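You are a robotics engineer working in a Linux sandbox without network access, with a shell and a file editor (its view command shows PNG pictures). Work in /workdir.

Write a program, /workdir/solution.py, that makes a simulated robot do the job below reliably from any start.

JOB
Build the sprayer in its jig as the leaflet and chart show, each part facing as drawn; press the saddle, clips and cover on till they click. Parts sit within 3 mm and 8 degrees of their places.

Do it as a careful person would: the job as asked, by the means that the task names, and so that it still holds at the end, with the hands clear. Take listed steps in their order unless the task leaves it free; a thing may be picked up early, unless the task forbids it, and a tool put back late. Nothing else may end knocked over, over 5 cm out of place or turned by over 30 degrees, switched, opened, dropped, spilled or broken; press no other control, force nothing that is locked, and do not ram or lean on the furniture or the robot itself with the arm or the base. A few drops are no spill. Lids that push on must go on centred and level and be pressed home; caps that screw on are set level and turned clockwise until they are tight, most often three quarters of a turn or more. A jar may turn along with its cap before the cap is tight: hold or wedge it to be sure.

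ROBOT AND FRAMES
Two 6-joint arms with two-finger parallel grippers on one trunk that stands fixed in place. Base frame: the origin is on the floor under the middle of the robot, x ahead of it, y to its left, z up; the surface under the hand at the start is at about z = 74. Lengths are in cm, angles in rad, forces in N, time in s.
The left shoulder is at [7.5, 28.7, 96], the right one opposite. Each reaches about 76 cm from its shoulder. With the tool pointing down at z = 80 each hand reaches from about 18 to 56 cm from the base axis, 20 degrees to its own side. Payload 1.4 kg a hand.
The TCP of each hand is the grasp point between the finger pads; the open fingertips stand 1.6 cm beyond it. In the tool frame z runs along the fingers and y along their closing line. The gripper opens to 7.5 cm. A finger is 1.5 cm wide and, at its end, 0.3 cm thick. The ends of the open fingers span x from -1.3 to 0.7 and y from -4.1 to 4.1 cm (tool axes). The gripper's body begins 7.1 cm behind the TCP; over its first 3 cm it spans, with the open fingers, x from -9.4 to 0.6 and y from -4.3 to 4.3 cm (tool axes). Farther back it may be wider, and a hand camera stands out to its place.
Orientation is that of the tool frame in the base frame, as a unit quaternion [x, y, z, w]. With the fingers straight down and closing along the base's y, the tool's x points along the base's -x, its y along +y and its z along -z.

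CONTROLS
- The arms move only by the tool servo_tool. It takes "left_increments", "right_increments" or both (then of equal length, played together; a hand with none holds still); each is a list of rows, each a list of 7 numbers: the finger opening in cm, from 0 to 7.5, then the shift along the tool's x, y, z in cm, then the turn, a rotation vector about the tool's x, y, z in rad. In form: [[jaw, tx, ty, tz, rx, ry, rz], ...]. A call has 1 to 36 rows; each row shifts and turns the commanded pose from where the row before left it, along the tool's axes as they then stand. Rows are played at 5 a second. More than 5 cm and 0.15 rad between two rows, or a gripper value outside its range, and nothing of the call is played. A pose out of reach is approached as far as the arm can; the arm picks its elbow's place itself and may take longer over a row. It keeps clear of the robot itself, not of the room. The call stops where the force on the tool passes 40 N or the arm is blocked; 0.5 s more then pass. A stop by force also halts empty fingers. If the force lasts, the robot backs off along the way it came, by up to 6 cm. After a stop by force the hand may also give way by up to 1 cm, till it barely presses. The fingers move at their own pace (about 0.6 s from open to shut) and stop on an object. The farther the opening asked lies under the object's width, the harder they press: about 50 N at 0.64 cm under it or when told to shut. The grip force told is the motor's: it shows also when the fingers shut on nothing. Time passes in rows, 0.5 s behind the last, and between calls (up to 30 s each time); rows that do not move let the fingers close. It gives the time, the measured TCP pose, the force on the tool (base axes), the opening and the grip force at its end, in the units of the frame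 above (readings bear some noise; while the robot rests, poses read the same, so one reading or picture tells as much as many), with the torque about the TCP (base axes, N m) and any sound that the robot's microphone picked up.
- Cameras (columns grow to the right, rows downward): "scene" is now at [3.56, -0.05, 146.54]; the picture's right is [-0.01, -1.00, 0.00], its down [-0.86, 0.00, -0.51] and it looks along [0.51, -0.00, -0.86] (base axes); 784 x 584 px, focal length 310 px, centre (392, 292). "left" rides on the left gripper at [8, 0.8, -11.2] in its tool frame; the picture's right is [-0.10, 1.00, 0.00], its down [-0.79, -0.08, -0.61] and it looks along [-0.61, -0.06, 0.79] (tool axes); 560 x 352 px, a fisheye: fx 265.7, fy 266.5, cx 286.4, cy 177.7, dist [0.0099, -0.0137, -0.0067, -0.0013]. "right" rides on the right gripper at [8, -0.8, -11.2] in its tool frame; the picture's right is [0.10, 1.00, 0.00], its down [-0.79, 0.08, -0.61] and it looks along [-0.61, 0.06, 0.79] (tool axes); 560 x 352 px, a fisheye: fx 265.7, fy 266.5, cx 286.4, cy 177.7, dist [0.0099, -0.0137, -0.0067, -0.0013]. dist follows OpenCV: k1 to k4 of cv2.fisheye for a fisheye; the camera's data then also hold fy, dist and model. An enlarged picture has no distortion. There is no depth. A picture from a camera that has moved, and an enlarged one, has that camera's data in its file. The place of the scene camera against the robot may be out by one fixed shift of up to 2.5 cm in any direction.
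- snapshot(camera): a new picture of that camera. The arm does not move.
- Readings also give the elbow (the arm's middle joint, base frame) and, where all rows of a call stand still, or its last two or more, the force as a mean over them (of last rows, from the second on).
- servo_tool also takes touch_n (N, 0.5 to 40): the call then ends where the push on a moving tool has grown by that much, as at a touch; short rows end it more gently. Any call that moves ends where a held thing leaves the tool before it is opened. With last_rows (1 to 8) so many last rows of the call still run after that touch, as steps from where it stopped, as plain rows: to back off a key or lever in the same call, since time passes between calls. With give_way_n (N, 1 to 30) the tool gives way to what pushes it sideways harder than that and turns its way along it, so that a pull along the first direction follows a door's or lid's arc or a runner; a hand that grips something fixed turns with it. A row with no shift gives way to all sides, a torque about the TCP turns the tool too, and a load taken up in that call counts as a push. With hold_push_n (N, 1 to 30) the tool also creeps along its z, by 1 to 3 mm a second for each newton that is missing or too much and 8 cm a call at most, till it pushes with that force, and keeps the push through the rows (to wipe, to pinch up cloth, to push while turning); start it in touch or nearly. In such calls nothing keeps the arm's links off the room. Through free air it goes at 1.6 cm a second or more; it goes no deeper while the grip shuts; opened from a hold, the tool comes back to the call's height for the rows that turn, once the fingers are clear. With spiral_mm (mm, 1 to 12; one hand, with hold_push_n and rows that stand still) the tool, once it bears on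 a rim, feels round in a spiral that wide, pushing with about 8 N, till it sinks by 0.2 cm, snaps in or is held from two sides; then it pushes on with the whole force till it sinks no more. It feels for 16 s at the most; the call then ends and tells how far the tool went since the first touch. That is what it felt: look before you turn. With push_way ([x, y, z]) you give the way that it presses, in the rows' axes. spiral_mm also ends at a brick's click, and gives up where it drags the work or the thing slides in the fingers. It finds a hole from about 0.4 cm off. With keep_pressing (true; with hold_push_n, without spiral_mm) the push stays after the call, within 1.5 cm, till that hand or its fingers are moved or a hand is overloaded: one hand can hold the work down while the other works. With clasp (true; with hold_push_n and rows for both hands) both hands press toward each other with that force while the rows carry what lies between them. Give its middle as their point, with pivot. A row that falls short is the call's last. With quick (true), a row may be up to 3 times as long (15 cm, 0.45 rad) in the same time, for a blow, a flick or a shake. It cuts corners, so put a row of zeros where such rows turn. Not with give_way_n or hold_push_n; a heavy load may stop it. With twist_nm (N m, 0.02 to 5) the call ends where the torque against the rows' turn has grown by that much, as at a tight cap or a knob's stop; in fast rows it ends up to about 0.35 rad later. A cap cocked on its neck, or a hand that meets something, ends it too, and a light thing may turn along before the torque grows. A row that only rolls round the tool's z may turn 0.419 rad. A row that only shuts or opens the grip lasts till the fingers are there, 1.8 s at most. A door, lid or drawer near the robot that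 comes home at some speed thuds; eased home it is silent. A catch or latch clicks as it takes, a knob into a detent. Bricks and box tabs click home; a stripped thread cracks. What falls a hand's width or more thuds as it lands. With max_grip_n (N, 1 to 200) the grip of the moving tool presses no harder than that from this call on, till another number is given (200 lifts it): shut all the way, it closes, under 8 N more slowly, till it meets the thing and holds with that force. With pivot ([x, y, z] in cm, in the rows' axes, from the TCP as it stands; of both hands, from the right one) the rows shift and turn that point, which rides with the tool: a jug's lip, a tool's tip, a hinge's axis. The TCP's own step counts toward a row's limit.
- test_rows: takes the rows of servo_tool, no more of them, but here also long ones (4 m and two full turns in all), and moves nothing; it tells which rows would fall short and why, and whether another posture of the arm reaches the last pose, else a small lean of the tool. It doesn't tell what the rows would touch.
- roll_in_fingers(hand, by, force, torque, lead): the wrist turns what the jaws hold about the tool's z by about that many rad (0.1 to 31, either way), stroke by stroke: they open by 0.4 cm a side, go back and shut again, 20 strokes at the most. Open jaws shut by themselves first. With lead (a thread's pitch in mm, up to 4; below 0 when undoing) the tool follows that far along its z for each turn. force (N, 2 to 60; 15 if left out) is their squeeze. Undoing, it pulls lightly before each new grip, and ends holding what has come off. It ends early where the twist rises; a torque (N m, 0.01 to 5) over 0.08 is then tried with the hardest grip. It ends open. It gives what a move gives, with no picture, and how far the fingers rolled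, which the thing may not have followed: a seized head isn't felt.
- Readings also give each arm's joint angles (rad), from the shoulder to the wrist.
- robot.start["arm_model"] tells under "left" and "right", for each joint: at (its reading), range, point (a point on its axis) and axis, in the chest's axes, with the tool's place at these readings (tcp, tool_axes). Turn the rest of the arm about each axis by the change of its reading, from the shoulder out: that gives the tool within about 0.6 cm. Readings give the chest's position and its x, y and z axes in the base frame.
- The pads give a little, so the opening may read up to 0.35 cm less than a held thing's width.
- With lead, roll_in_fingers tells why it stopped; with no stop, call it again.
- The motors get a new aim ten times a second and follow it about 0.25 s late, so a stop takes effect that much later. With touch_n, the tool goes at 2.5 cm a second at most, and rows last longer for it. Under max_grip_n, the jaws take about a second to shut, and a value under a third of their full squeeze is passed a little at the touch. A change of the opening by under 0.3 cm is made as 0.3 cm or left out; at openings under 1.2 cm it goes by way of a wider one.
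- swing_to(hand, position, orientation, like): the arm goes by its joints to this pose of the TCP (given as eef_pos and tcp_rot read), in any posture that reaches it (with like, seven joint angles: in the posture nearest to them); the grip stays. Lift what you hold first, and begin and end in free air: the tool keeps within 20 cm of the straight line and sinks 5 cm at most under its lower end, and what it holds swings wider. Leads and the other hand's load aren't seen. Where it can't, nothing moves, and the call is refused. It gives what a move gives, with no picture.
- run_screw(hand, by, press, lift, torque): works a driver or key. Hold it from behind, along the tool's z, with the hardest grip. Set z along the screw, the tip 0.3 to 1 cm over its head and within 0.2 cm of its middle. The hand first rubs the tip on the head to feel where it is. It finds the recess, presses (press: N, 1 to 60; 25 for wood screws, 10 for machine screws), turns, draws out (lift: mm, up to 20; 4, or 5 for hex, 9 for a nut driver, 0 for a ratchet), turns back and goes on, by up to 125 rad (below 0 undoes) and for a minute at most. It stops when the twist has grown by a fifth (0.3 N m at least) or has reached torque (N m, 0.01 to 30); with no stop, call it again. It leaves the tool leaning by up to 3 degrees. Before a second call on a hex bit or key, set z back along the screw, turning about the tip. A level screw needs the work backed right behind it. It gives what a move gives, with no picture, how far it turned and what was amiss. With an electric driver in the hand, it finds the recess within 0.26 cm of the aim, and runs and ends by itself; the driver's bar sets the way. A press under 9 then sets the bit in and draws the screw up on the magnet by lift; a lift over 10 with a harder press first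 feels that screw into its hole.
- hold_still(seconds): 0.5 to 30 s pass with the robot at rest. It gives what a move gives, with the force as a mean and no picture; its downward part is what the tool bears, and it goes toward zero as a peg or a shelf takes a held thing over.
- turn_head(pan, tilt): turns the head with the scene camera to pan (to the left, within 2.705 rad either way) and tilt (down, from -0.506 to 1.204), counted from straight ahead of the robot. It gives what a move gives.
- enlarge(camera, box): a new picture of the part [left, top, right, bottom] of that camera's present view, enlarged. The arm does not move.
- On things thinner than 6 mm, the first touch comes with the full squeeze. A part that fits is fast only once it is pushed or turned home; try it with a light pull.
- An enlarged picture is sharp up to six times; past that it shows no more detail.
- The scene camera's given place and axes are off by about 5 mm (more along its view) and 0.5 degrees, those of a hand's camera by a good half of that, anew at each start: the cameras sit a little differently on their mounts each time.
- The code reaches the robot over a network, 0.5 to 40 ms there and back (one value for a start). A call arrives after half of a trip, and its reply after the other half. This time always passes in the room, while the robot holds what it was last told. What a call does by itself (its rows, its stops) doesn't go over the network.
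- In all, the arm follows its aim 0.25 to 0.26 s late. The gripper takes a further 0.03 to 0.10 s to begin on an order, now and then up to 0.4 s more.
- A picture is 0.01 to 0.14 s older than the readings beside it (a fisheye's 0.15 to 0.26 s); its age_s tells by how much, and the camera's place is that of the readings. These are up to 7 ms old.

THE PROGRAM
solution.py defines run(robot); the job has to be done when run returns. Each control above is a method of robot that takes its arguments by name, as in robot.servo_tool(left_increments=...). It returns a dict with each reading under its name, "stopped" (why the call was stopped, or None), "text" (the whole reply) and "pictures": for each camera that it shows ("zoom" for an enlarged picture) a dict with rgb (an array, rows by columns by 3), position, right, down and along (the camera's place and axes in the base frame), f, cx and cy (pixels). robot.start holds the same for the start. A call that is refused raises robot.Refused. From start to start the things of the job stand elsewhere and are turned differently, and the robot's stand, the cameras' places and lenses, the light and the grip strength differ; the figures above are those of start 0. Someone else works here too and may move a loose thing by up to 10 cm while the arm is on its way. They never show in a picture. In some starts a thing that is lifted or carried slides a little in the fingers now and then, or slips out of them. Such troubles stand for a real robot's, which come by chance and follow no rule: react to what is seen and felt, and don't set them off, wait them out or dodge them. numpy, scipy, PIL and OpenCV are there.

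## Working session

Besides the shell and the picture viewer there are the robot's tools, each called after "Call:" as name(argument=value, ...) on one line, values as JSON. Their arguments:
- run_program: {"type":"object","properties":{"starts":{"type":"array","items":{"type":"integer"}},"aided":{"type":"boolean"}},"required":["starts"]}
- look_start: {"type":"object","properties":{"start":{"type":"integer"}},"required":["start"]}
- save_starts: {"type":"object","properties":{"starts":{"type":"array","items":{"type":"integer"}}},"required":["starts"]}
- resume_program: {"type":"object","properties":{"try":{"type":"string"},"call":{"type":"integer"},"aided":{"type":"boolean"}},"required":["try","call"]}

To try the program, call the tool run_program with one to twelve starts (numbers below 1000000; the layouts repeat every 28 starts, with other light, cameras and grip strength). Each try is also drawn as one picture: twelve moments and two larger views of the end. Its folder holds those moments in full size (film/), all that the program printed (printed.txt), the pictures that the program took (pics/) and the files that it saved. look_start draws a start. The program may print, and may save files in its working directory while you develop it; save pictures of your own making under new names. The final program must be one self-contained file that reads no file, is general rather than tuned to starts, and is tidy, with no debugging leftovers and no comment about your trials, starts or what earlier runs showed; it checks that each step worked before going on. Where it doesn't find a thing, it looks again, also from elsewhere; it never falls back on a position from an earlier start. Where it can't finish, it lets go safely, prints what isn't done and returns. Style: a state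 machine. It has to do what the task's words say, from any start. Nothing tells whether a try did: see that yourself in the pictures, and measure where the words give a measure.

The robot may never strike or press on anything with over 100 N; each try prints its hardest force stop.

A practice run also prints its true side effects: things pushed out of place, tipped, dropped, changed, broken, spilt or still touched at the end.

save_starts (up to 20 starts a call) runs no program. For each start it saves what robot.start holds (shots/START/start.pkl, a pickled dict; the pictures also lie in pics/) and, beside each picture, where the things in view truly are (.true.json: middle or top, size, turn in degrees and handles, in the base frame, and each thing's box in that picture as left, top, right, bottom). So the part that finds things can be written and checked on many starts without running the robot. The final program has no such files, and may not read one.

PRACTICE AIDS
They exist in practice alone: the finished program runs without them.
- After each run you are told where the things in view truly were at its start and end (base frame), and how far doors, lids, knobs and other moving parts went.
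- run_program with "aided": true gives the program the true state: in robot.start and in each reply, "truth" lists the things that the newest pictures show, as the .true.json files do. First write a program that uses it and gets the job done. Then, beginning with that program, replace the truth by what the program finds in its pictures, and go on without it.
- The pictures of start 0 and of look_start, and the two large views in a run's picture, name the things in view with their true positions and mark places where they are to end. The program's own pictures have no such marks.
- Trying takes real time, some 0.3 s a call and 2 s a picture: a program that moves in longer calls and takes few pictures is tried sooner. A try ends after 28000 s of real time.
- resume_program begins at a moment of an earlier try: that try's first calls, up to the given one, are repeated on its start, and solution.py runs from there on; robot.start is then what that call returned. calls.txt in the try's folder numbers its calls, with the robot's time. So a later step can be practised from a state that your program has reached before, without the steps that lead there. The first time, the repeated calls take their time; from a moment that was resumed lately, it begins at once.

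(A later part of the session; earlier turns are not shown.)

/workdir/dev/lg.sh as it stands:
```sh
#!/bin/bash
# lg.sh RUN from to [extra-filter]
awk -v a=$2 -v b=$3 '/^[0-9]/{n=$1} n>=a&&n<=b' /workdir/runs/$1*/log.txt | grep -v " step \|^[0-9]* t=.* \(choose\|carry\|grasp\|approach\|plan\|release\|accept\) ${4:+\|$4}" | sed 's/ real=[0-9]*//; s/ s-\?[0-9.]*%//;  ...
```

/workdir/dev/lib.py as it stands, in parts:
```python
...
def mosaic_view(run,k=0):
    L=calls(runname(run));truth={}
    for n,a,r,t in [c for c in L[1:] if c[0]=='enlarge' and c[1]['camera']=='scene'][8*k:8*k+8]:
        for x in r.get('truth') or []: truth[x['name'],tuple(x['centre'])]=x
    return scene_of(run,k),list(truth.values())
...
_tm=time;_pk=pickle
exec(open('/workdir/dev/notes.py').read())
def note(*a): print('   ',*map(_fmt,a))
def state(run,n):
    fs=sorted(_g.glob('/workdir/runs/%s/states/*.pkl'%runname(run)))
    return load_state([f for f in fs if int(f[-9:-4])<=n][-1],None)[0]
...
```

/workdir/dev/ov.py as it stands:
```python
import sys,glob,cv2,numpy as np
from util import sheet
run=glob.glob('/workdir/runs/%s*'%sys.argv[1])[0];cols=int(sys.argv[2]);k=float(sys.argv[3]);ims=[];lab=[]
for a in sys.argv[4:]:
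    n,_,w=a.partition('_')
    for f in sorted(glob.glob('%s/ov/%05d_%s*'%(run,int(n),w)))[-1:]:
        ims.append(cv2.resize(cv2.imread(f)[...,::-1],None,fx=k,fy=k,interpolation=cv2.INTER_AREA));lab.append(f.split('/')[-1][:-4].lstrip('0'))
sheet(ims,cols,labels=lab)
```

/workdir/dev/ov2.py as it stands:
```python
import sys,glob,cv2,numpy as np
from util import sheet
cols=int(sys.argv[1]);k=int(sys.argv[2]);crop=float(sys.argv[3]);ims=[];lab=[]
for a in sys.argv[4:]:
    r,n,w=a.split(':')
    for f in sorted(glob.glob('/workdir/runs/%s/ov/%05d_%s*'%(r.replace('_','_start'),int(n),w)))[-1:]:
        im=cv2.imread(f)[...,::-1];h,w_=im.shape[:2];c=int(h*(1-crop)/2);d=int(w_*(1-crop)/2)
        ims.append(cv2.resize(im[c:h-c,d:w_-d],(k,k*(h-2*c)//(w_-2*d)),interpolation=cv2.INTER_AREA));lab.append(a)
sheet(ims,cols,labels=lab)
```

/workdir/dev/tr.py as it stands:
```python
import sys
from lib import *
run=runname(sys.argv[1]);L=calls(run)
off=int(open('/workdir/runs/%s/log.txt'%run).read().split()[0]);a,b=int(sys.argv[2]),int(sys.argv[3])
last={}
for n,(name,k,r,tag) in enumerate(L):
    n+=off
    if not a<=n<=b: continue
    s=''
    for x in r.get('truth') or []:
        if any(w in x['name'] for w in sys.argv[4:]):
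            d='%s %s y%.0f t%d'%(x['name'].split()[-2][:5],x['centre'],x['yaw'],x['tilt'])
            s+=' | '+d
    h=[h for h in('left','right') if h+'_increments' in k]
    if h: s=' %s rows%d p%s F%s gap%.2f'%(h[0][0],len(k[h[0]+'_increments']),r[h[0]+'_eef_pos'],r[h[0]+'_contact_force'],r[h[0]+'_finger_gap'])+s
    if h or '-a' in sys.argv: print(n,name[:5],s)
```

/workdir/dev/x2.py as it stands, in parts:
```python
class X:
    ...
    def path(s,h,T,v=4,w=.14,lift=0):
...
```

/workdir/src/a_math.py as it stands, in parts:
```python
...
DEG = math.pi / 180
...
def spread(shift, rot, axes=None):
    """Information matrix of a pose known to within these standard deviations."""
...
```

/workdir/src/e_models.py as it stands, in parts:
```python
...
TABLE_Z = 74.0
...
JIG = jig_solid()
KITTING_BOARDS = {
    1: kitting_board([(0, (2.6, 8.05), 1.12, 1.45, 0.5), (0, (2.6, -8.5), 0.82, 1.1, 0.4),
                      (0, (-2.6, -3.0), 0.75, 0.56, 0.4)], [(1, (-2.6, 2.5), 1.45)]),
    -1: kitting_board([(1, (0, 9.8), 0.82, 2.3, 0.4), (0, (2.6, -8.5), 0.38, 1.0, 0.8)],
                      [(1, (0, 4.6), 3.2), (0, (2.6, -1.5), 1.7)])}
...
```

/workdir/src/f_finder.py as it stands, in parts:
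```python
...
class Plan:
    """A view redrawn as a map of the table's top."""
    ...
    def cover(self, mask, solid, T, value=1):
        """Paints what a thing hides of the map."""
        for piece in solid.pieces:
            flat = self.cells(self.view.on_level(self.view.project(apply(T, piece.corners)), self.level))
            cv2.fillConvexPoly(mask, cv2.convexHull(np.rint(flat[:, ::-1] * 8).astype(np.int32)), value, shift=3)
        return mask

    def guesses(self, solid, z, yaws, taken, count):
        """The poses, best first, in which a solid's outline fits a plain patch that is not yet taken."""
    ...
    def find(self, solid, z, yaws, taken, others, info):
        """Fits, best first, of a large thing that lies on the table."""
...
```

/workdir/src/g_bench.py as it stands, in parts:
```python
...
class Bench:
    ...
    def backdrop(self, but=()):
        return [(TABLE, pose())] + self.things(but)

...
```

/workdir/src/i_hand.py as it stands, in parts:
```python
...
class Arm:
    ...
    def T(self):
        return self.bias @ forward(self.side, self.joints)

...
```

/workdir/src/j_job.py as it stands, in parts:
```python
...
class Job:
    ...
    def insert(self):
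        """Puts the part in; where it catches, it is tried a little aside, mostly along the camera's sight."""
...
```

View /tmp/a.png

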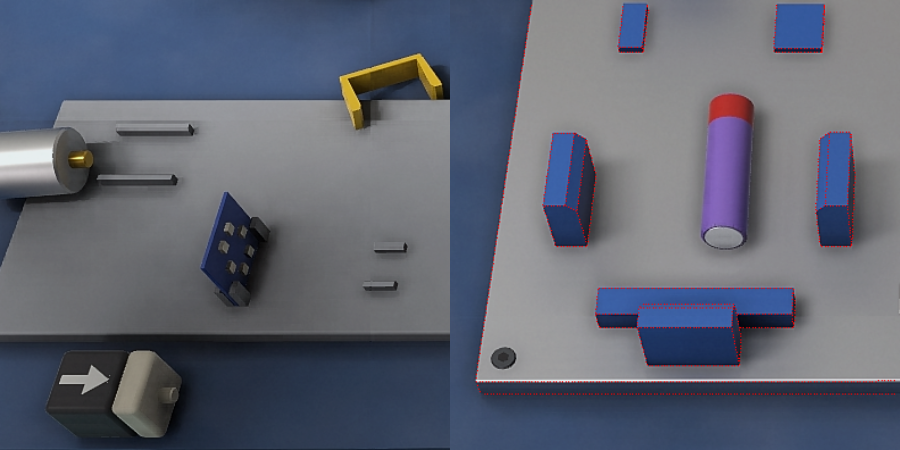

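```bash
cd /workdir; cat > /tmp/p.py <<'EOF'
import sys;sys.path.insert(0,'/workdir/dev')
from lib import *
run='027_start4'
v,truth=mosaic_view(run,1);b=state(run,51).bench;v.T=b.jig@b.scene_camera
print({k:T[:3,3].round(1) for k,T in b.boards.items()})
for p in b.parts[1:-1]: p.T=None
b.boards={}
plan=Plan(v);taken = plan.cover(np.zeros(plan.table.shape, np.uint8), JIG, b.jig)
for p in (b.parts[0],b.parts[-1]): plan.cover(taken,p.solid,p.T)
for k,solid in KITTING_BOARDS.items():
    print(k,[(T[:2,3].round(1),round(math.atan2(T[1,0],T[0,0])/DEG)) for T in plan.guesses(solid,74.8,np.arange(0,360,6)*DEG,taken,4)])
    fits = plan.find(solid, TABLE_Z - solid.lo[2], np.arange(0, 360, 6) * DEG, taken,b.backdrop(), spread((1.5, 1.5, 0.3), (0.03, 0.03, 0.06)))
    print([(round(f.score,2),f.T[:2,3].round(1),round(math.atan2(f.T[1,0],f.T[0,0])/DEG)) for f in fits])
EOF
python3 /tmp/p.py; dev/lg.sh 027_start6 614 690 'base\|scan' | cut -c1-120
```

```text
{1: array([ 42.2, -25. ,  74.8])}
1 [(array([ 42. , -24.8]), 6), (array([ 42. , -24.8]), -174), (array([43.2, 37.2]), 0), (array([43.2, 37.2]), 180)]
[(np.float64(0.71), array([ 42., -25.]), 7), (np.float64(0.71), array([43.3, 37.2]), 0), (np.float64(0.69), array([ 42., -25.]), -173), (np.float64(0.53), array([43.3, 37.2]), -180)]
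-1 [(array([ 42. , -24.8]), 6), (array([ 42. , -24.8]), -174), (array([43.2, 37.2]), 0), (array([43.2, 37.2]), 180)]
[(np.float64(0.81), array([ 42. , -24.9]), 7), (np.float64(0.65), array([ 42., -25.]), -173), (np.float64(0.52), array([43.3, 37.2]), 0), (np.float64(0.5), array([43.3, 37.2]), -180)]
 FINAL charging board [.05 .17 .08] yaw -1 tilt 0
 R w0.2 c2.3 [32.39 -28.99 78.72] t0 az-83 r0 sl22.0 -> [41.54 -1.85 80.56] t0 az-118 r0 sl3.9 seat
 616 sight .49 [.13 .13 -.05] [2.4 .1 -.1] 
 618 sight .45 [.035 -.006 .002] [.1 .0 .1] 
 reach [.15 .01 .04] [.0 .2 -1.0] open 1.80
 gap .04 .16 F [-.7 -.9 -.4]
 SLID .5 .69
 628 held .69 [-.3 .12 .18] [-3.0 -21.6 .7] n117
628 t=913 lay_aside control board
 R w0.2 c2.3 [33.1 -28.93 84.5] t3 az71 r3 sl19.9 -> [33.53 -28.95 79.02] t21 az-177 r0 sl13.0 table
630 t=917 put_down control board
 631 held .69 [.006 -.002 .005] [-.4 -.1 -.1] n120
 down [.6 .09 -.53 .01 -.03 -.0] [.0 -.5 6.8]
 released 1.04 [-.28 .02 -.28]
 TRUTH control board [-10.08 -25.54 -2.92] yaw 0 tilt 85
642 t=931 relocate control board
 643 sight -.08 [-.79 .44 -.12] [-179.7 -4.9 5.7] 
643 t=931 search control board
 survey: jig [45.15 -2.51] boards [1, -1] missing []
 R w3.2 c4.7 [31.93 -27.64 76.5] t3 az172 r0 sl21.7 -> [44.51 -41.94 75.71] t3 az172 r0 sl7.6 table ROUGH
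 655 sight .69 [-.062 .001 -.070] [1.2 1.0 -.2] 
 659 sight .67 [-.030 .085 .038] [1.0 .2 -.0] 
 reach [-.34 -.06 .12] [.4 -.2 4.9] open .80
 gap 2.52 3.2 F [1.1 -.2 5.2]
 673 held .97 [-.012 .016 .038] [-1.7 -.4 -2.1] n148
674 t=964 put_down control board
 675 held .69 [.005 .007 -.021] [.1 .2 -.1] n148
 down [-.11 .0 -.01 -.01 .0 .0] [-2.9 .1 3.1]
 released 4.0 [.000 .008 .008]
 TRUTH control board [2.62 -40.24 -3.72] yaw 2 tilt 85
681 t=972 relocate control board
 682 sight .22 [.25 -.08 .02] [.1 .3 -.0] 
 R w2.9 c4.4 [45.15 -42.02 75.7] t0 az170 r0 sl8.2 -> [44.42 -41.93 75.68] t0 az170 r0 sl8.9 table ROUGH
 684 sight .34 [-.21 -.05 -.09] [.8 1.0 -.0] 
 686 sight .31 [.039 .056 .012] [.8 .2 .1] 
 reach [.08 .0 .17] [.0 -.4 3.5] open 1.80
```

```bash
cd /workdir; python3 dev/tr.py 027_start6 624 631 control | cut -c1-170; ls runs/027_start6/ov | grep "006[12]"; python3 dev/ov2.py 3 420 1.0 027_start6:618:sight 027_start6:628:held 027_start6:631:held
```

```text
624 servo  r rows2 p[32.91, -29.01, 78.6] F[-0.8, 0.1, -0.6] gap1.96 | contr [33.3, -28.8, 76.1] y-90 t0
625 servo  r rows2 p[32.94, -28.92, 78.67] F[0.0, 0.2, -1.0] gap1.96 | contr [33.3, -28.8, 76.1] y-90 t0
626 servo  r rows3 p[33.04, -28.92, 78.86] F[-0.7, -0.9, -0.4] gap0.04 | contr [33.3, -28.8, 76.1] y-90 t0
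627 servo  r rows6 p[33.2, -28.94, 81.43] F[-0.8, 0.4, -0.4] gap0.04 | contr [33.4, -28.8, 78.7] y-90 t0
629 servo  r rows6 p[33.33, -28.89, 84.48] F[0.0, 0.0, -0.4] gap0.04 | contr [33.6, -28.8, 81.7] y-90 t1
630 servo  r rows8 p[33.67, -29.02, 80.45] F[-0.3, -0.3, 0.8] gap0.04 | contr [33.0, -29.1, 77.7] y-88 t22
00062_held.jpg
00611_base.jpg
00614_base.jpg
00614_placed0.jpg
00614_placed1.jpg
00616_sight.jpg
00618_sight.jpg
00628_held.jpgTraceback (most recent call last):
  File "/workdir/dev/ov2.py", line 9, in <module>
    sheet(ims,cols,labels=lab)
    ~~~~~^^^^^^^^^^^^^^^^^^^^^
  File "/workdir/dev/util.py", line 30, in sheet
    h=max(i.shape[0] for i in ims);w=max(i.shape[1] for i in ims);rows=-(-len(ims)//cols)
ValueError: max() iterable argument is empty
```

View /tmp/a.png

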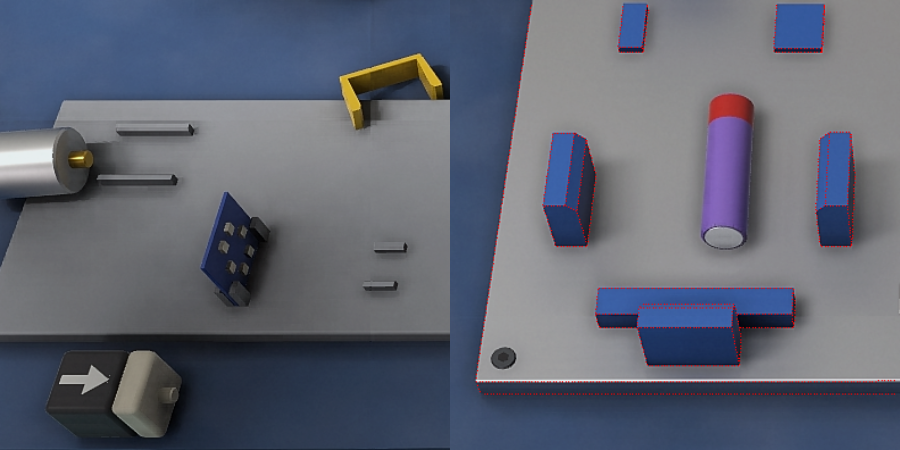

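```bash
cd /workdir; cat dev/ov2.py; python3 dev/ov.py 027_start6 3 0.6 618_sight 628_held 631_held
```

```text
import sys,glob,cv2,numpy as np
from util import sheet
cols=int(sys.argv[1]);k=int(sys.argv[2]);crop=float(sys.argv[3]);ims=[];lab=[]
for a in sys.argv[4:]:
    r,n,w=a.split(':')
    for f in sorted(glob.glob('/workdir/runs/%s/ov/%05d_%s*'%(r.replace('_','_start'),int(n),w)))[-1:]:
        im=cv2.imread(f)[...,::-1];h,w_=im.shape[:2];c=int(h*(1-crop)/2);d=int(w_*(1-crop)/2)
        ims.append(cv2.resize(im[c:h-c,d:w_-d],(k,k*(h-2*c)//(w_-2*d)),interpolation=cv2.INTER_AREA));lab.append(a)
sheet(ims,cols,labels=lab)
```

View /tmp/a.png

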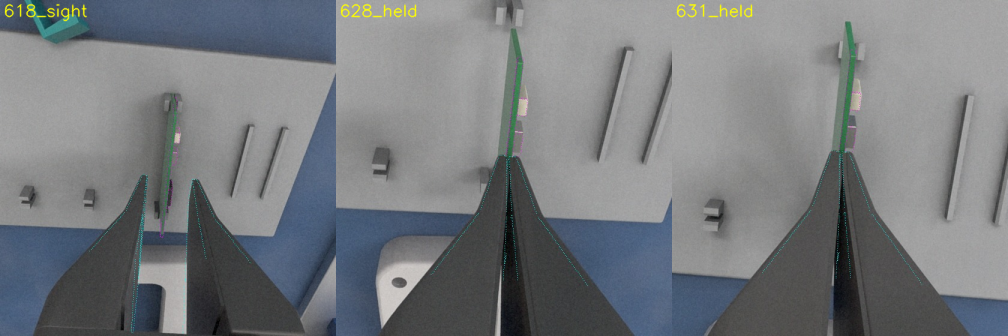

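```bash
cd /workdir; for r in runs/027*; do awk -v r=${r#runs/027_} '/^[0-9]/{st=$4" "$5" "$6" "$7} /SLID/{s=$2" "$3; getline; print r, st, s, $0}' $r/log.txt; done | sed 's/  */ /g; s/ s-\?[0-9.]*%//' | cut -c1-140; cat dev/m_slide.py | head -40
```

```text
start11 align charging board 0.40 0.62 577 held 0.62 [1.06 0.07 0.38] [-1.60 23.20 -2.10] n88
start12 insert inlet valve 0.49 0.87 277 held 0.87 [0.40 0.01 -0.04] [-0.10 21.20 0.10] n51
start12 align brass jet 0.31 0.75 364 held 0.75 [0.41 0.01 -0.08] [0.00 24.10 0.00] n34
start13 insert charging board 0.43 0.82 634 held 0.82 [-0.88 0.07 -0.79] [-0.80 -21.60 0.10] n21
start5 grasp near cell clip 0.32 0.56 675 held 0.56 [-0.38 -0.01 -0.00] [-0.10 21.10 0.20] n71
start6 insert charging board 0.44 0.65 605 held 0.65 [-0.27 0.03 -0.52] [-0.40 -11.30 0.00] n7
start6 grasp control board 0.50 0.69 628 held 0.69 [-0.30 0.12 0.18] [-3.00 -21.60 0.70] n117
start6 grasp control board 0.23 0.48 720 held 0.48 [0.81 0.04 -0.01] [-0.70 1.80 -0.40] n170
start7 insert charging board 0.24 0.68 530 held 0.68 [-0.85 0.06 -0.98] [-0.70 -24.50 0.00] n15
start8 insert charging board 0.21 0.65 596 held 0.65 [-0.86 0.07 -0.79] [-0.70 -16.80 0.00] n12
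start8 align far cell clip 0.26 0.47 660 held 0.47 [-0.001 0.000 -0.010] [-0.00 0.10 0.40] n179
# true in-hand motion between lift-off and first look at the target
import sys,re
from lib import *
for run in sys.argv[1:]:
    run=runname(run);L=calls(run);job=state(run,10**5)
    lines=[l.split() for l in open(f'/workdir/runs/{run}/log.txt') if l[0]!=' ']
    def inhand(n,name,side):
        h='left' if side>0 else 'right';r=L[n][2]
        while h+'_joint angles' not in r: n-=1;r=L[n][2]
        q=Q(r,h);a=job.arms[side];T=forward(side,q+sag(side,q)+a.offsets)
        xs=[x for x in r.get('truth') or [] if x['name'] in name]
        if not xs: return None
        x=min(xs,key=lambda x:norm(x['centre']-T[:3,3]));return apply(inv(T),np.array(x['centre'])),x,T
    out=[]
    for a,b,c in zip(lines,lines[1:],lines[2:]):
        if a[3]=='grasp' and b[3]=='carry':
            n0,n1,n2=int(a[0]),int(b[0]),int(c[0]);name=' '.join(a[4:])
            side=1 if 'left_increments' in L[n0+1][1] else -1
            P=[inhand(n,name,side) for n in (n0,n0+1,n0+2,n2)]
            if None in P: continue
            d=[P[i+1][0]-P[i][0] for i in range(3)]
            if max(norm(d[0][::2]),norm(d[1]))>.25 or norm(d[2])>.4: print(run,n0,name,'close',d[0].round(1),'lift',d[1].round(1),'carry',d[2].round(1),'tilts',[p[1]['tilt'] for p in P],'down',(-P[2][2][2,:3]).round(1))
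```

```bash
cd /workdir/dev; for s in 4 5 6 7 8 11 12 13 14; do python3 m_slide.py 027_start$s; done 2>&1 | sed 's/  */ /g; s/027_start//' | cut -c1-150
```

```text
4 113 battery cell close [ 0. 0.1 -0. ] lift [ 0. -0. 0.] carry [ 0.9 -0.2 0.2] tilts [0, 0, 0, 21] down [-0.4 -0. 0.9]
4 262 inlet valve close [-0.1 0. -0.1] lift [0. 0.1 0. ] carry [-0.4 0.5 0.1] tilts [0, 1, 1, 1] down [-0. 0. 1.]
4 328 inline filter close [ 0. 0. -0.] lift [0. 0.1 0. ] carry [ 0.1 -0.6 -0.2] tilts [0, 4, 4, 20] down [0.5 0. 0.9]
4 367 brass jet close [-0. 0.1 -0. ] lift [ 0.1 -0.1 -0. ] carry [ 0.5 0.7 -0. ] tilts [0, 1, 2, 53] down [-0. -0. 1.]
5 57 water pump close [-0. -0. -0.] lift [0. 0. 0.1] carry [-0.9 1.3 -0.2] tilts [0, 0, 0, 0] down [-0.1 -0. 1. ]
5 80 battery cell close [ 0.2 0.2 -0.1] lift [ 0.1 -0. 0.1] carry [ 1. 1.6 -1.2] tilts [0, 0, 0, 45] down [ 0.7 -0. 0.7]
5 101 lower shell close [ 0. -0.1 -0. ] lift [0.2 0.1 0.1] carry [ 0.2 0.3 -0.6] tilts [2, 2, 2, 1] down [0.8 0. 0.6]
5 141 water pump close [-0.1 -0.1 0. ] lift [0. 0.1 0. ] carry [-0.2 -3.5 -0. ] tilts [0, 0, 1, 3] down [ 0.3 -0. 0.9]
5 180 pump motor close [ 0.1 -0.1 0. ] lift [-0. -0.1 0.1] carry [ 1.4 -2.1 -0.1] tilts [0, 1, 0, 19] down [ 0.1 -0. 1. ]
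5 225 inlet valve close [-0.1 0.1 -0. ] lift [0. 0.1 0.1] carry [-1.6 2.8 1.3] tilts [0, 0, 0, 0] down [ 0.7 -0. 0.7]
5 276 inline filter close [-0.1 0. -0.2] lift [ 0.1 -0. 0. ] carry [-0.2 -0.6 0.1] tilts [0, 0, 0, 30] down [0. 0. 1.]
5 334 brass jet close [ 0. -0.1 -0. ] lift [-0.1 0. 0.1] carry [-0.8 -0.7 -0. ] tilts [0, 0, 1, 22] down [ 0. -0. 1.]
5 368 lamp board close [ 0. -0. -0.] lift [ 0. -0.1 0. ] carry [ 1.3 -0.1 -0.1] tilts [0, 0, 1, 10] down [ 0.1 -0. 1. ]
5 396 lamp board close [-0. 0.1 -0. ] lift [0. 0. 0.] carry [ 0.1 -0.3 -0.5] tilts [10, 10, 10, 0] down [0.5 0.2 0.9]
5 441 trigger switch close [-0.3 -0.1 -0.1] lift [-0. -0.1 -0. ] carry [-0.9 0.6 0.2] tilts [0, 0, 0, 1] down [0.4 0. 0.9]
5 480 battery cell close [-0. -0. -0.] lift [-0. 0.1 0. ] carry [-1.9 2.3 0.3] tilts [45, 45, 45, 60] down [-0. -0. 1.]
5 517 charging board close [0.1 0.2 0.1] lift [-0.1 -0.1 -0. ] carry [ 0.5 -1.2 0. ] tilts [0, 0, 0, 1] down [ 0.4 -0. 0.9]
5 559 control board close [ 0.2 -0. -0. ] lift [-0. -0. 0.1] carry [-1. -0.5 0.7] tilts [0, 0, 0, 1] down [0.5 0. 0.9]
5 599 far cell clip close [-0.4 0.2 -0.2] lift [0.2 0. 0.1] carry [ 0.5 1.2 -1. ] tilts [90, 90, 90, 11] down [0.6 0. 0.8]
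5 617 far cell clip close [ 0. 0.1 -0.6] lift [-0. -0. 0.] carry [-0.6 -3.1 -0.1] tilts [0, 0, 0, 1] down [0. 0. 1.]
5 672 near cell clip close [-0.7 0. 0.1] lift [ 0.1 -0.1 -0. ] carry [0.7 2.4 1.1] tilts [90, 74, 74, 6] down [0.6 0. 0.8]
5 696 near cell clip close [-0.1 0.1 -0.2] lift [-0. -0. 0.] carry [ 0.1 -0.6 -0.1] tilts [0, 0, 0, 0] down [0.3 0. 1. ]
5 754 motor saddle close [0.1 0. 0. ] lift [ 0. -0. -0.1] carry [ 2.8 -1.6 0.6] tilts [90, 90, 90, 89] down [-0.2 0. 1. ]
5 773 motor saddle close [ 0.1 0. -0.3] lift [ 0. -0. 0.1] carry [-0.1 -0.9 1.9] tilts [90, 90, 90, 1] down [-0.6 0. 0.8]
5 827 vented cover close [-0.2 -0.2 -0.1] lift [0.1 0.2 0. ] carry [-1. 0.1 0.5] tilts [0, 0, 1, 0] down [0.4 0. 0.9]
6 57 water pump close [ 0. -0.1 -0.1] lift [-0.1 0. 0. ] carry [ 0.6 -1.6 -0.4] tilts [18, 18, 18, 1] down [-0. -0.3 1. ]
6 84 inline filter close [ 0.2 -0.3 0.1] lift [ 0. 0. -0.] carry [-0.2 0.9 0.1] tilts [0, 1, 1, 2] down [ 0.1 -0.1 1. ]
6 103 motor saddle close [ 0.1 0.2 -0.1] lift [-0. -0. -0.] carry [-0. -1.6 -0.2] tilts [90, 89, 89, 89] down [-0.4 0. 0.9]
6 127 lower shell close [-0.1 -0. 0.1] lift [ 0.1 -0. 0.1] carry [0.4 0.3 0.1] tilts [2, 2, 2, 1] down [ 0. -0. 1.]
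6 178 water pump close [-0.1 -0.2 0. ] lift [ 0. -0.1 0. ] carry [ 0.5 -0.8 -0.2] tilts [0, 0, 0, 2] down [ 0.3 -0. 0.9]
6 219 pump motor close [-0. -0.1 0. ] lift [-0.1 -0.1 0. ] carry [-0.9 -1.9 -0.1] tilts [0, 1, 1, 11] down [ 0.1 -0. 1. ]
6 277 inlet valve close [-0.1 0. -0.1] lift [0.1 0.1 0.1] carry [-1.2 1.2 0.6] tilts [0, 1, 1, 1] down [0.6 0. 0.8]
6 319 inline filter close [ 0.2 0.1 -0.2] lift [-0. -0.1 0.1] carry [ 0.7 -0.5 -0.5] tilts [0, 50, 50, 48] down [ 0.4 -0. 0.9]
6 353 brass jet close [-0.2 0. -0.1] lift [ 0.1 -0. -0. ] carry [ 1.2 1.8 -0.4] tilts [0, 0, 1, 1] down [ 0.5 -0. 0.9]
6 383 brass jet close [-0. 0.2 -0. ] lift [ 0. -0. 0.] carry [ 0.9 0.5 -0.2] tilts [0, 2, 2, 9] down [ 0. -0.2 1. ]
6 420 lamp board close [-0. -0.2 0. ] lift [ 0. 0.1 -0. ] carry [ 0.3 -0.2 -0.1] tilts [0, 1, 0, 10] down [-0. -0. 1.]
6 456 lamp board close [ 0.1 -0.1 -0. ] lift [0. 0.1 0.1] carry [ 0.4 0.1 -0.4] tilts [11, 10, 10, 1] down [ 0.3 -0.2 0.9]
6 488 trigger switch close [ 0.1 0.1 -0.3] lift [-0. 0. 0.1] carry [-0.6 -0.2 0.1] tilts [0, 0, 0, 2] down [0.3 0. 1. ]
6 536 battery cell close [-0.1 0. 0.1] lift [ 0.1 -0.1 -0. ] carry [-0.3 0.4 -0.3] tilts [70, 70, 70, 59] down [0.1 0. 1. ]
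6 573 charging board close [-0.1 -0. -0. ] lift [-0.1 0.1 -0. ] carry [ 0.4 -0.7 0.2] tilts [0, 0, 0, 1] down [ 0.1 -0. 1. ]
6 625 control board close [ 0.2 -0. 0.2] lift [ 0. 0. -0.1] carry [0. 0. 0.] tilts [0, 0, 0, 0] down [ 0. -0. 1.]
6 670 control board close [ 0.1 -0.2 0. ] lift [-0.1 0. 0.1] carry [ 0.3 -0.3 -0.1] tilts [85, 86, 85, 87] down [-0.1 -0. 1. ]
7 59 brass jet close [ 0.2 -0.1 -0. ] lift [-0. -0.1 0. ] carry [ 0.7 -0. -0. ] tilts [0, 1, 1, 3] down [ 0. -0. 1.]
7 83 lower shell close [-0.2 0.1 0. ] lift [0. 0. 0.1] carry [-0.3 0.2 0.5] tilts [2, 2, 1, 1] down [ 0.8 -0. 0.6]
7 114 water pump close [-0.1 0. -0.2] lift [ 0.1 -0.1 0. ] carry [-0.7 0.9 0.2] tilts [0, 0, 0, 3] down [ 0.3 -0. 0.9]
7 155 pump motor close [ 0.1 -0.1 -0. ] lift [-0.1 -0. -0.1] carry [1.1 0.1 0.3] tilts [16, 16, 16, 7] down [-0. -0.1 1. ]
7 177 pump motor close [ 0. -0. 0.] lift [-0. 0. 0.1] carry [-0.5 -0. -0.1] tilts [7, 2, 2, 3] down [-0.4 -0. 0.9]
7 220 inlet valve close [-0.1 0.1 -0.2] lift [-0. -0. 0.1] carry [ 0. 0.5 -0. ] tilts [0, 0, 0, 1] down [ 0.5 -0. 0.9]
7 259 inline filter close [-0.1 0. -0.1] lift [0.1 0. 0.1] carry [0.2 0.5 0. ] tilts [0, 0, 0, 30] down [ 0. -0. 1.]
7 301 brass jet close [ 0.1 -0.1 -0.1] lift [-0. 0. -0.] carry [ 0.4 0.3 -0.1] tilts [0, 0, 0, 21] down [ 0.2 -0. 1. ]
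7 335 lamp board close [-0. -0. -0.] lift [ 0.1 0.1 -0. ] carry [-0.5 0.3 0. ] tilts [0, 0, 0, 10] down [ 0.3 -0. 1. ]
7 406 trigger switch close [ 0.1 -0. -0. ] lift [-0.1 -0. -0.1] carry [-1.2 -0.6 -0.5] tilts [0, 1, 1, 0] down [-0.1 -0. 1. ]
7 450 battery cell close [0. 0. 0.] lift [0.1 0.1 0.1] carry [ 0.7 -0. -0.6] tilts [0, 0, 1, 42] down [ 0.7 -0. 0.7]
7 472 battery cell close [-0.1 0. 0. ] lift [-0.1 -0. -0. ] carry [ 0.5 -0.7 -0.5] tilts [41, 45, 45, 30] down [0. 0. 1.]
7 501 charging board close [ 0. 0.1 -0.2] lift [-0.1 0. -0. ] carry [0.1 0.6 0.2] tilts [0, 0, 0, 2] down [ 0.4 -0. 0.9]
7 553 control board close [-0. -0.1 0. ] lift [-0.1 -0. -0. ] carry [ 0.6 -0. -0.1] tilts [0, 1, 1, 5] down [ 0.4 -0. 0.9]
7 671 far cell clip close [-0.1 -0.1 -0. ] lift [ 0.1 0. -0.1] carry [-0.7 0.6 -0.4] tilts [90, 90, 90, 0] down [-0.6 0. 0.8]
7 715 far cell clip close [-0.2 0.1 0.2] lift [ 0. -0. 0.] carry [-0.1 -0.1 -0. ] tilts [21, 21, 21, 1] down [ 0.4 -0. 0.9]
7 828 far cell clip close [ 0.2 -0.1 0.2] lift [-0. -0. 0.] carry [ 0.1 0.1 -0.1] tilts [0, 0, 0, 0] down [0.1 0. 1. ]
7 892 near cell clip close [-0.2 0.1 -0. ] lift [ 0.1 -0. 0.2] carry [-1.1 -0.7 -0.3] tilts [90, 87, 87, 9] down [0.6 0. 0.8]
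7 913 near cell clip close [-0.1 -0.1 0.1] lift [-0.1 0. 0.1] carry [ 0.4 0.5 -0.1] tilts [0, 0, 0, 1] down [0. 0. 1.]
7 971 motor saddle close [ 0.1 -0. 0.1] lift [ 0. -0. 0.1] carry [-1.4 0.3 -0.1] tilts [90, 89, 89, 88] down [ 0.2 -0. 1. ]
7 990 motor saddle close [-0. -0.1 -0.3] lift [ 0. -0. 0.1] carry [ 0.4 0.4 -1.2] tilts [90, 90, 90, 1] down [-0.6 -0. 0.8]
7 1065 vented cover close [-0. -0.1 -0.1] lift [-0. 0. 0.1] carry [ 0.5 -0.1 -0.2] tilts [0, 0, 1, 1] down [0.4 0. 0.9]
8 62 water pump close [0.1 0. 0.1] lift [ 0.1 -0. 0. ] carry [ 0.5 -1.6 0.4] tilts [21, 21, 21, 2] down [0.3 0.3 0.9]
8 86 inline filter close [-0. -0.1 -0.1] lift [0.1 0.2 0. ] carry [-1.4 -0.7 0.3] tilts [0, 0, 0, 11] down [0.2 0. 1. ]
8 111 far cell clip close [-0. 0. -0.1] lift [0.2 0.2 0. ] carry [ 2.4 1.9 -2. ] tilts [90, 90, 90, 90] down [ 0.6 -0. 0.8]
8 135 lower shell close [-0.1 -0. 0. ] lift [ 0. 0. -0.] carry [-0.4 -0.1 0.8] tilts [2, 2, 2, 2] down [0.8 0. 0.6]
8 164 water pump close [-0. -0.1 -0.2] lift [-0.1 0.1 0. ] carry [-1. 1.3 0.3] tilts [0, 0, 0, 2] down [ 0.4 -0. 0.9]
8 219 pump motor close [-0.1 0. -0. ] lift [-0. -0. -0.1] carry [ 0.2 0.6 -0.1] tilts [0, 0, 0, 29] down [-0.1 0. 1. ]
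8 266 inlet valve close [-0. 0.1 -0.2] lift [-0. 0. 0.1] carry [ 2. -0.9 -0.1] tilts [0, 0, 0, 1] down [0. 0. 1.]
8 291 inlet valve close [-0. -0.2 -0.1] lift [-0. -0. -0.1] carry [ 0.4 1.5 -0.5] tilts [0, 0, 0, 0] down [0.5 0. 0.9]
8 330 inline filter close [ 0. 0. -0.2] lift [-0. -0.1 0. ] carry [ 0.8 0.7 -0.1] tilts [4, 3, 3, 26] down [ 0. -0. 1.]
8 358 brass jet close [ 0.1 -0. -0. ] lift [-0.1 -0. -0. ] carry [-0.9 1.3 0.3] tilts [0, 0, 1, 46] down [-0.1 -0. 1. ]
8 398 lamp board close [-0. -0.1 0. ] lift [ 0.1 0.1 -0.1] carry [-0.8 0.6 0.8] tilts [0, 0, 0, 0] down [ 0.5 -0. 0.9]
8 481 trigger switch close [ 0.3 -0. -0.1] lift [-0. -0.1 0. ] carry [-0.8 -0.3 0.5] tilts [0, 1, 1, 4] down [0.7 0. 0.7]
8 530 battery cell close [-0.1 -0.2 -0. ] lift [-0. 0. -0.] carry [-0.7 -2.3 0.7] tilts [0, 0, 0, 38] down [-0. 0. 1.]
8 576 charging board close [-0. 0. 0.1] lift [ 0. 0. -0.1] carry [0. 1.7 0.3] tilts [0, 0, 0, 1] down [ 0.4 -0. 0.9]
8 615 control board close [-0.1 0.1 0.1] lift [ 0.1 -0.2 -0. ] carry [ 1.3 0.1 -0.4] tilts [0, 0, 0, 5] down [0.4 0. 0.9]
8 655 far cell clip close [ 0.7 -0.1 0.4] lift [ 0. -0. -0.] carry [-1.3 -0.7 -0.8] tilts [90, 90, 90, 1] down [-0.6 0. 0.8]
8 717 near cell clip close [-0. -0.1 0.1] lift [ 0.1 0.1 -0.1] carry [ 0.1 -3.4 -0.8] tilts [71, 72, 72, 11] down [ 0.4 -0.3 0.9]
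8 741 near cell clip close [-0. 0.1 -0. ] lift [0.2 0. 0.7] carry [-0.6 -0. -0.1] tilts [0, 0, 2, 0] down [ 0.1 -0. 1. ]
8 863 near cell clip close [0.1 0.1 0. ] lift [-0. 0. -0.] carry [-1. 1. 0.2] tilts [0, 0, 0, 1] down [ 0.4 -0. 0.9]
8 918 motor saddle close [-0.3 0.1 0.1] lift [ 0.1 -0. -0.1] carry [-1.1 -1. -1.3] tilts [90, 87, 87, 3] down [0.8 0. 0.6]
8 965 vented cover close [ 0.2 0.2 -0.1] lift [0.1 0. 0.1] carry [ 1.5 -0.3 -0.4] tilts [0, 0, 1, 1] down [0.4 0. 0.9]
11 58 brass jet close [-0.3 0. -0.1] lift [0. 0.1 0.1] carry [-0.2 0.7 -0.1] tilts [0, 1, 1, 20] down [ 0.4 -0. 0.9]
11 82 lower shell close [-0.2 -0.1 0. ] lift [ 0.2 0.1 -0. ] carry [-0.3 0. 0.3] tilts [2, 2, 1, 1] down [ 0.8 -0. 0.6]
11 124 water pump close [-0.1 -0. -0.2] lift [0.1 0.1 0. ] carry [-0.6 -0. -0. ] tilts [0, 0, 0, 1] down [-0. -0. 1.]
11 146 water pump close [-0.1 -0.1 -0.2] lift [ 0. -0. 0.] carry [-0.7 -0. 0.6] tilts [0, 0, 0, 1] down [0.7 0. 0.7]
11 236 inlet valve close [ 0.1 -0.1 -0.2] lift [-0. 0. 0.] carry [-0.3 -1. -0. ] tilts [0, 0, 0, 0] down [0.1 0. 1. ]
11 258 inlet valve close [ 0. 0.1 -0.1] lift [ 0. -0. 0.] carry [-0.2 1. -0.2] tilts [0, 1, 1, 1] down [ 0.7 -0. 0.7]
11 317 inline filter close [-0.1 -0.1 0.1] lift [-0. 0.1 0. ] carry [0.3 0.2 0.7] tilts [34, 34, 34, 55] down [-0.1 0.6 0.8]
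11 345 inline filter close [-0. 0.1 -0. ] lift [ 0. -0. 0.1] carry [ 0.1 1.2 -0.2] tilts [3, 3, 3, 33] down [ 0.4 -0. 0.9]
11 384 brass jet close [ 0.1 -0.1 -0.1] lift [-0.1 0.1 0.1] carry [ 0.4 0.2 -0. ] tilts [18, 19, 19, 26] down [ 0. -0. 1.]
11 483 trigger switch close [-0.1 -0. 0. ] lift [0.2 0.1 0. ] carry [-0.1 0.3 -0.6] tilts [0, 0, 0, 4] down [0.7 0. 0.8]
11 518 battery cell close [0.2 0. 0. ] lift [-0.1 0. 0.2] carry [-0.4 -1.3 -0.5] tilts [0, 0, 0, 34] down [0.1 0. 1. ]
11 566 charging board close [0.1 0.1 0.2] lift [ 0.1 -0.1 -0.2] carry [0.3 0.4 0. ] tilts [0, 0, 0, 1] down [ 0.6 -0. 0.8]
11 672 control board close [ 0.1 -0. -0. ] lift [-0.1 -0.1 0. ] carry [ 0.4 -0.3 -0. ] tilts [0, 0, 0, 1] down [0.5 0. 0.9]
11 710 far cell clip close [ 0. -0. 0.1] lift [ 0.1 0.1 -0. ] carry [ 1.2 -0.9 -0. ] tilts [90, 90, 90, 91] down [0. 0. 1.]
11 730 far cell clip close [ 0.2 -0.1 -0. ] lift [0. 0. 0.] carry [-0.1 1.2 0.2] tilts [90, 90, 90, 3] down [-0.6 0. 0.8]
11 788 near cell clip close [-0. 0.1 0.3] lift [ 0.2 0. -0. ] carry [ 0.3 -0.7 -0.5] tilts [90, 90, 90, 102] down [0.7 0. 0.7]
11 807 near cell clip close [-0.4 0. -0.3] lift [-0.1 0.1 0. ] carry [ 0.5 0.2 -0. ] tilts [90, 90, 90, 90] down [-0. -0. 1.]
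11 830 near cell clip close [ 0. 0.1 -0. ] lift [ 0.1 -0. 0. ] carry [-0.2 1. 0.3] tilts [90, 90, 90, 2] down [-0.6 0. 0.8]
11 888 motor saddle close [-0.2 -0. -0.2] lift [0. 0. 0.1] carry [1.6 0.3 0.1] tilts [90, 90, 90, 93] down [ 0. -0. 1.]
11 911 motor saddle close [-0.3 -0.1 0.3] lift [-0.1 -0.1 -0. ] carry [ 0.7 1.1 -0.4] tilts [90, 90, 90, 4] down [ 0.7 -0. 0.7]
12 64 battery cell close [ 0.1 0.3 -0.2] lift [-0.2 0.8 1. ] carry [ 0.3 -1. -1.1] tilts [0, 23, 20, 23] down [-0.1 -0. 1. ]
12 96 motor saddle close [-0.1 -0. -0.1] lift [0. 0.1 0. ] carry [ 0.5 4.2 -0.4] tilts [90, 90, 90, 102] down [ 0.5 -0. 0.9]
12 116 lower shell close [ 0. 0. -0.] lift [ 0.1 -0.2 -0.1] carry [ 0.2 0.2 -0.3] tilts [2, 3, 1, 1] down [0.8 0. 0.6]
12 156 water pump close [0. 0.1 0. ] lift [-0. 0. -0.1] carry [ 0.3 -0.6 -0.4] tilts [0, 0, 0, 1] down [ 0.5 -0. 0.9]
12 207 pump motor close [-0.1 -0.1 -0.1] lift [0.1 0. 0.1] carry [ 0.9 -1.4 0.3] tilts [15, 14, 14, 16] down [0.2 0.2 1. ]
12 252 inlet valve close [-0.1 -0. -0.1] lift [0.1 0. 0. ] carry [ 0.1 1.3 -0.3] tilts [0, 1, 1, 2] down [ 0.6 -0. 0.8]
12 295 inline filter close [-0. 0. -0.] lift [0. 0.1 0. ] carry [0.2 1.5 0.8] tilts [0, 0, 0, 27] down [ 0. -0. 1.]
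12 354 brass jet close [0.3 0.1 0.3] lift [ 0. -0. -0.1] carry [0.3 4.3 0.6] tilts [0, 0, 0, 16] down [ 0.8 -0. 0.7]
12 503 brass jet close [ 0.1 0.1 -0. ] lift [0. 0.1 0. ] carry [-1.5 3.3 -0.6] tilts [96, 92, 92, 62] down [-0.2 0.3 0.9]
12 733 brass jet close [-0.3 -0.1 -0.2] lift [2.3 0. 2.6] carry [-15.6 -16.2 5.5] tilts [50, 50, 50, 50] down [0.6 0. 0.8]
12 776 brass jet close [ 0. -0.4 0.2] lift [ 1.2 -0.1 2. ] carry [-18.3 -9.7 7.2] tilts [50, 49, 50, 50] down [ 0.5 -0. 0.8]
13 97 brass jet close [-0.2 0.2 0.3] lift [ 0. -0. 0.] carry [-0.6 -0.4 -0. ] tilts [0, 0, 0, 5] down [-0.1 -0. 1. ]
13 120 battery cell close [-0.2 -0.2 0. ] lift [0.3 0. 0. ] carry [ 1.8 -0.1 -0.7] tilts [0, 0, 1, 26] down [0.4 0. 0.9]
13 142 lower shell close [ 0. 0. -0.] lift [ 0.1 0. -0.1] carry [ 0.4 0.1 -0.4] tilts [2, 3, 1, 1] down [0.8 0. 0.6]
13 177 water pump close [ 0. -0.1 0. ] lift [0.2 0. 0.1] carry [ 0.7 0.4 -0.5] tilts [0, 0, 0, 3] down [0.7 0. 0.7]
13 201 water pump close [-0. -0.2 0. ] lift [-0. 0. 0.] carry [ 1.2 -1.1 -0.5] tilts [0, 0, 0, 2] down [ 0.4 -0. 0.9]
13 275 pump motor close [ 0. -0.1 0. ] lift [-0. 0. -0.] carry [ 1.9 -0.7 0.8] tilts [2, 0, 0, 5] down [-0.4 0. 0.9]
13 325 inlet valve close [ 0. -0.1 -0.3] lift [-0. -0.1 0.1] carry [-0.8 -0.5 0.5] tilts [0, 0, 0, 0] down [ 0.6 -0. 0.8]
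13 366 inline filter close [-0.2 -0.2 -0.2] lift [ 0.1 -0.1 0.1] carry [ 0.2 -0.6 -0.5] tilts [3, 3, 2, 27] down [-0. -0. 1.]
13 411 brass jet close [ 0.1 -0.2 0.2] lift [-0.1 0. -0.1] carry [-0.7 -0.1 -0.4] tilts [4, 3, 4, 3] down [-0.4 -0. 0.9]
13 501 lamp board close [-0.1 -0.1 0. ] lift [ 0.1 0. -0.1] carry [ 0.9 -0.4 -0.4] tilts [0, 0, 1, 1] down [ 0.6 -0. 0.8]
13 546 trigger switch close [ 0.1 0.1 -0.1] lift [-0.1 -0.1 -0. ] carry [-0.6 -1.5 0.8] tilts [0, 0, 0, 1] down [ 0.6 -0. 0.8]
13 585 battery cell close [ 0. -0.2 -0.1] lift [-0. 0.1 0.1] carry [ 0.4 -0.3 0.1] tilts [25, 24, 24, 39] down [-0. -0. 1.]
13 616 charging board close [-0. -0. -0.] lift [0. 0.1 0. ] carry [ 0.3 -0.7 -0.1] tilts [0, 0, 1, 1] down [ 0.4 -0. 0.9]
13 652 control board close [ 0. 0. -0.1] lift [ 0. -0. -0.1] carry [-0.5 -0.5 0.5] tilts [0, 0, 0, 0] down [0.5 0. 0.9]
13 688 far cell clip close [ 0.1 0. -0. ] lift [-0. 0. 0.] carry [-0.5 1.3 0.1] tilts [90, 90, 90, 91] down [ 0. -0. 1.]
13 753 far cell clip close [ 0. -0.1 -0.3] lift [0.1 0.1 0.1] carry [ 0.9 -0.3 0.2] tilts [90, 90, 90, 1] down [-0.6 0. 0.8]
13 814 near cell clip close [-0.3 0.1 -0.2] lift [ 0. -0. -0.] carry [-0.7 0.6 0.3] tilts [90, 91, 91, 91] down [0.3 0. 1. ]
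13 837 near cell clip close [ 0.1 -0. -0.2] lift [-0.1 0. -0. ] carry [ 0.9 -0. 0.3] tilts [90, 90, 90, 1] down [-0.6 -0. 0.8]
13 915 motor saddle close [ 0.1 0. -0.1] lift [-0. -0. 0.1] carry [ 0.5 -0.6 1.3] tilts [90, 90, 90, 3] down [-0.6 0. 0.8]
13 980 vented cover close [ 0. -0. -0.1] lift [ 0.1 -0. 0. ] carry [-0.2 1.9 -0. ] tilts [0, 0, 1, 1] down [0.3 0. 1. ]
13 1000 vented cover close [ 0.1 0. -0.1] lift [-0.1 -0. 0. ] carry [ 1.3 -0.1 -0.5] tilts [0, 0, 0, 0] down [0.4 0. 0.9]
14 64 water pump close [-0.1 0. -0. ] lift [0.1 0. 0.1] carry [-1.7 3.1 0.3] tilts [0, 0, 0, 2] down [ 0.2 -0. 1. ]
14 115 lower shell close [-0.1 -0. -0. ] lift [ 0.1 -0. 0. ] carry [ 0.5 0.2 -0.8] tilts [2, 2, 1, 1] down [0.8 0. 0.6]
14 145 water pump close [0.1 0.1 0.1] lift [-0.1 -0.1 0.1] carry [ 0.1 0.9 -0. ] tilts [0, 0, 0, 1] down [-0.3 0. 1. ]
14 185 pump motor close [ 0. -0.1 -0. ] lift [-0. 0.1 -0. ] carry [ 0.8 -2.4 -0. ] tilts [135, 135, 135, 130] down [ 0.1 -0. 1. ]
```

```bash
cd /workdir; python3 dev/tr.py 027_start5 143 150 water | cut -c1-150; dev/lg.sh 027_start5 141 150 | cut -c1-100; grep -c "TRAVEL MISS" runs/027*/log.txt | tr '\n' ' '
```

```text
143 servo  l rows6 p[33.36, 11.89, 80.19] F[0.4, 0.3, -0.3] gap3.42 | water [33.1, 12.0, 77.9] y148 t1
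145 servo  l rows24 p[55.48, 3.71, 83.23] F[-1.7, 0.8, -1.6] gap3.42 | water [56.3, 4.1, 80.7] y-91 t3
148 servo  l rows5 p[55.9, 3.26, 82.55] F[-2.1, 1.3, -0.4] gap3.42 | water [56.9, 3.8, 80.0] y-90 t3
149 servo  l rows2 p[55.52, 3.3, 81.8] F[1.2, 0.1, 0.1] gap3.42 | water [56.5, 3.9, 79.3] y-90 t2
150 servo  l rows2 p[55.62, 3.27, 82.27] F[2.2, -1.9, 0.0] gap3.42 | water [56.5, 3.8, 79.6] y-90 t3
 gap 3.42 3.5 F [.2 .1 1.4]
 144 held .76 [-.071 -.047 -.024] [.3 0 -.0] n258
145 t=252 align water pump
 146 held .91 [.002 -.002 .009] [.1 .2 .3] n257
 147 base .84 [.3 -.12 -.05] [.0 .2 .0] n1012
 align [.27 -.22 -1.06] [.09 -.09 .39]
 151 held .92 [-.007 -.002 .008] [0 .0 -.1] n257
 151 base .85 [.04 .02 .12] [.000 0 .000] n364
 align [.036 .017 .024] [.17 -.05 -.33]
runs/027_start11/log.txt:11 runs/027_start12/log.txt:6 runs/027_start13/log.txt:0 runs/027_start14/log.txt:0 runs/027_start4/log.txt:0 runs/027_start5/log.txt:0 runs/027_start6/log.txt:1 runs/027_start7/log.txt:0 runs/027_start8/log.txt:0 
```

```bash
cd /workdir; cat > dev/m_held.py <<'EOF'
import sys,re,glob
for f in sorted(glob.glob('/workdir/runs/%s*/log.txt'%sys.argv[1])):
    st='';first=False
    for l in open(f):
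        if l[0]!=' ': st=' '.join(l.split()[3:]);first=st.startswith(('align','put_down'));continue
        m=re.match(r'\s+(\d+) held (\S+) \[(.*?)\] \[(.*?)\] (\S+)',l)
        if m and first:
            first=False;d=[float(x) for x in m[3].split()];r=[float(x) for x in m[4].split()]
            if max(abs(d[0]),abs(d[2]))>.15 or abs(r[1])>2.5 or float(m[2])<.3: print(f.split('/')[3][4:],m[1],st,m[2],d,r,m[5])
EOF
python3 dev/m_held.py 027; dev/lg.sh 027_start12 55 70 base | cut -c1-130;  dev/lg.sh 027_start12 345 440 base | cut -c1-130
```

```text
start11 322 align inline filter 0.14 [0.088, 0.0, 0.089] [0.2, 0.0, -0.5] n265
start11 572 align charging board 0.38 [-0.16, -0.0, -0.1] [-0.0, -0.3, 0.4] n67
start11 793 put_down near cell clip 0.08 [0.019, -0.003, -0.024] [-0.1, 0.1, 0.3] n124
start11 893 put_down motor saddle 0.74 [0.31, -0.02, 0.08] [-0.5, 1.6, 2.2] n237
start11 939 align motor saddle 0.69 [0.17, -0.01, 0.05] [0.3, 0.3, -0.4] n94
start12 448 align brass jet 0.00 [0.0, 0.0, 0.0] [0.0, -0.0, 0.0] n0
start12 738 put_down brass jet 0.01 [0.05, -0.16, -0.02] [2.3, 1.4, 1.8] n78
start12 781 put_down brass jet 0.02 [-0.15, 0.01, -0.0] [-0.5, -1.7, -3.4] n75
start13 920 align motor saddle 0.37 [0.33, 0.01, 0.2] [0.6, 1.2, -2.2] n219
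start4 174 align water pump 0.85 [0.13, -0.08, 0.09] [-0.9, -3.1, -1.0] n277
start4 289 align inlet valve 0.56 [-0.23, 0.01, -0.2] [-0.3, 0.2, -0.2] n117
start6 358 put_down brass jet 0.40 [-0.12, -0.05, -0.21] [0.2, 6.9, 0.6] n63
start7 506 align charging board 0.52 [0.18, 0.0, 0.09] [-0.1, 0.4, 0.1] n51
 gap 1.7 1.8 F [4.3 -2.1 .4]
 67 held .4 [.026 0 -.053] [0 -.4 .1] n217
 REPLY 136.9 stopped in row 5 (left hand): the force on the tool passed its limit at 40 N (the readings are from after the stop); 
 STOPPED Stopped('stopped in row 5 (left hand): the force on the tool passed its limit at 40 N (the readings are from after the st
68 t=137 recover battery cell
 TRAVEL MISS [.63 .08 1.02]
 gap 1.47 1.6 F [1.6 .7 1.5]
 357 held .32 [.28 .01 .15] [0 .3 -.0] n84
358 t=542 align brass jet
 359 held .57 [-.003 -.003 .042] [0 -.2 -.0] n83
 align [.91 -.46 -1.36] [.0 .0 .72]
 SLID .31 .75
 364 held .75 [.41 .01 -.08] [.0 24.1 .0] n34
 align [-.03 -.49 .07] [-23.23 -.25 -6.22]
 370 held .0 [.000 0 .000] [.000 0 .000] n0
 align [-.99 .09 -1.87] [.39 .0 -.55]
 376 held .92 [-.060 .028 .029] [.000 0 .000] n19
 align [-.69 .17 -1.77] [.57 .01 .03]
381 t=577 insert brass jet
 386 held .55 [-.13 -.05 -.12] [.1 -.4 .0] n51
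 inserted rise .0 [.0 -.04 2.62]
 398 held .77 [.18 .02 .1] [-.1 .5 -.1] n25
 inserted rise .0 [.26 -.34 2.05]
 410 held .7 [.002 .000 -.005] [.000 0 .000] n25
 inserted rise .0 [.11 .07 2.19]
 422 held .98 [.001 .001 -.001] [0 .000 -.000] n17
 inserted rise .0 [.25 -.07 1.92]
 436 held .5 [.001 -.007 -.000] [.1 0 .0] n32
 inserted rise .0 [.02 -.1 1.75]
 REPLY 667.2 stopped in row 6 (left hand): the force on the tool passed its limit at 40 N (the readings are from after the stop); 
 STOPPED Stopped('stopped in row 6 (left hand): the force on the tool passed its limit at 40 N (the readings are from after the st
```

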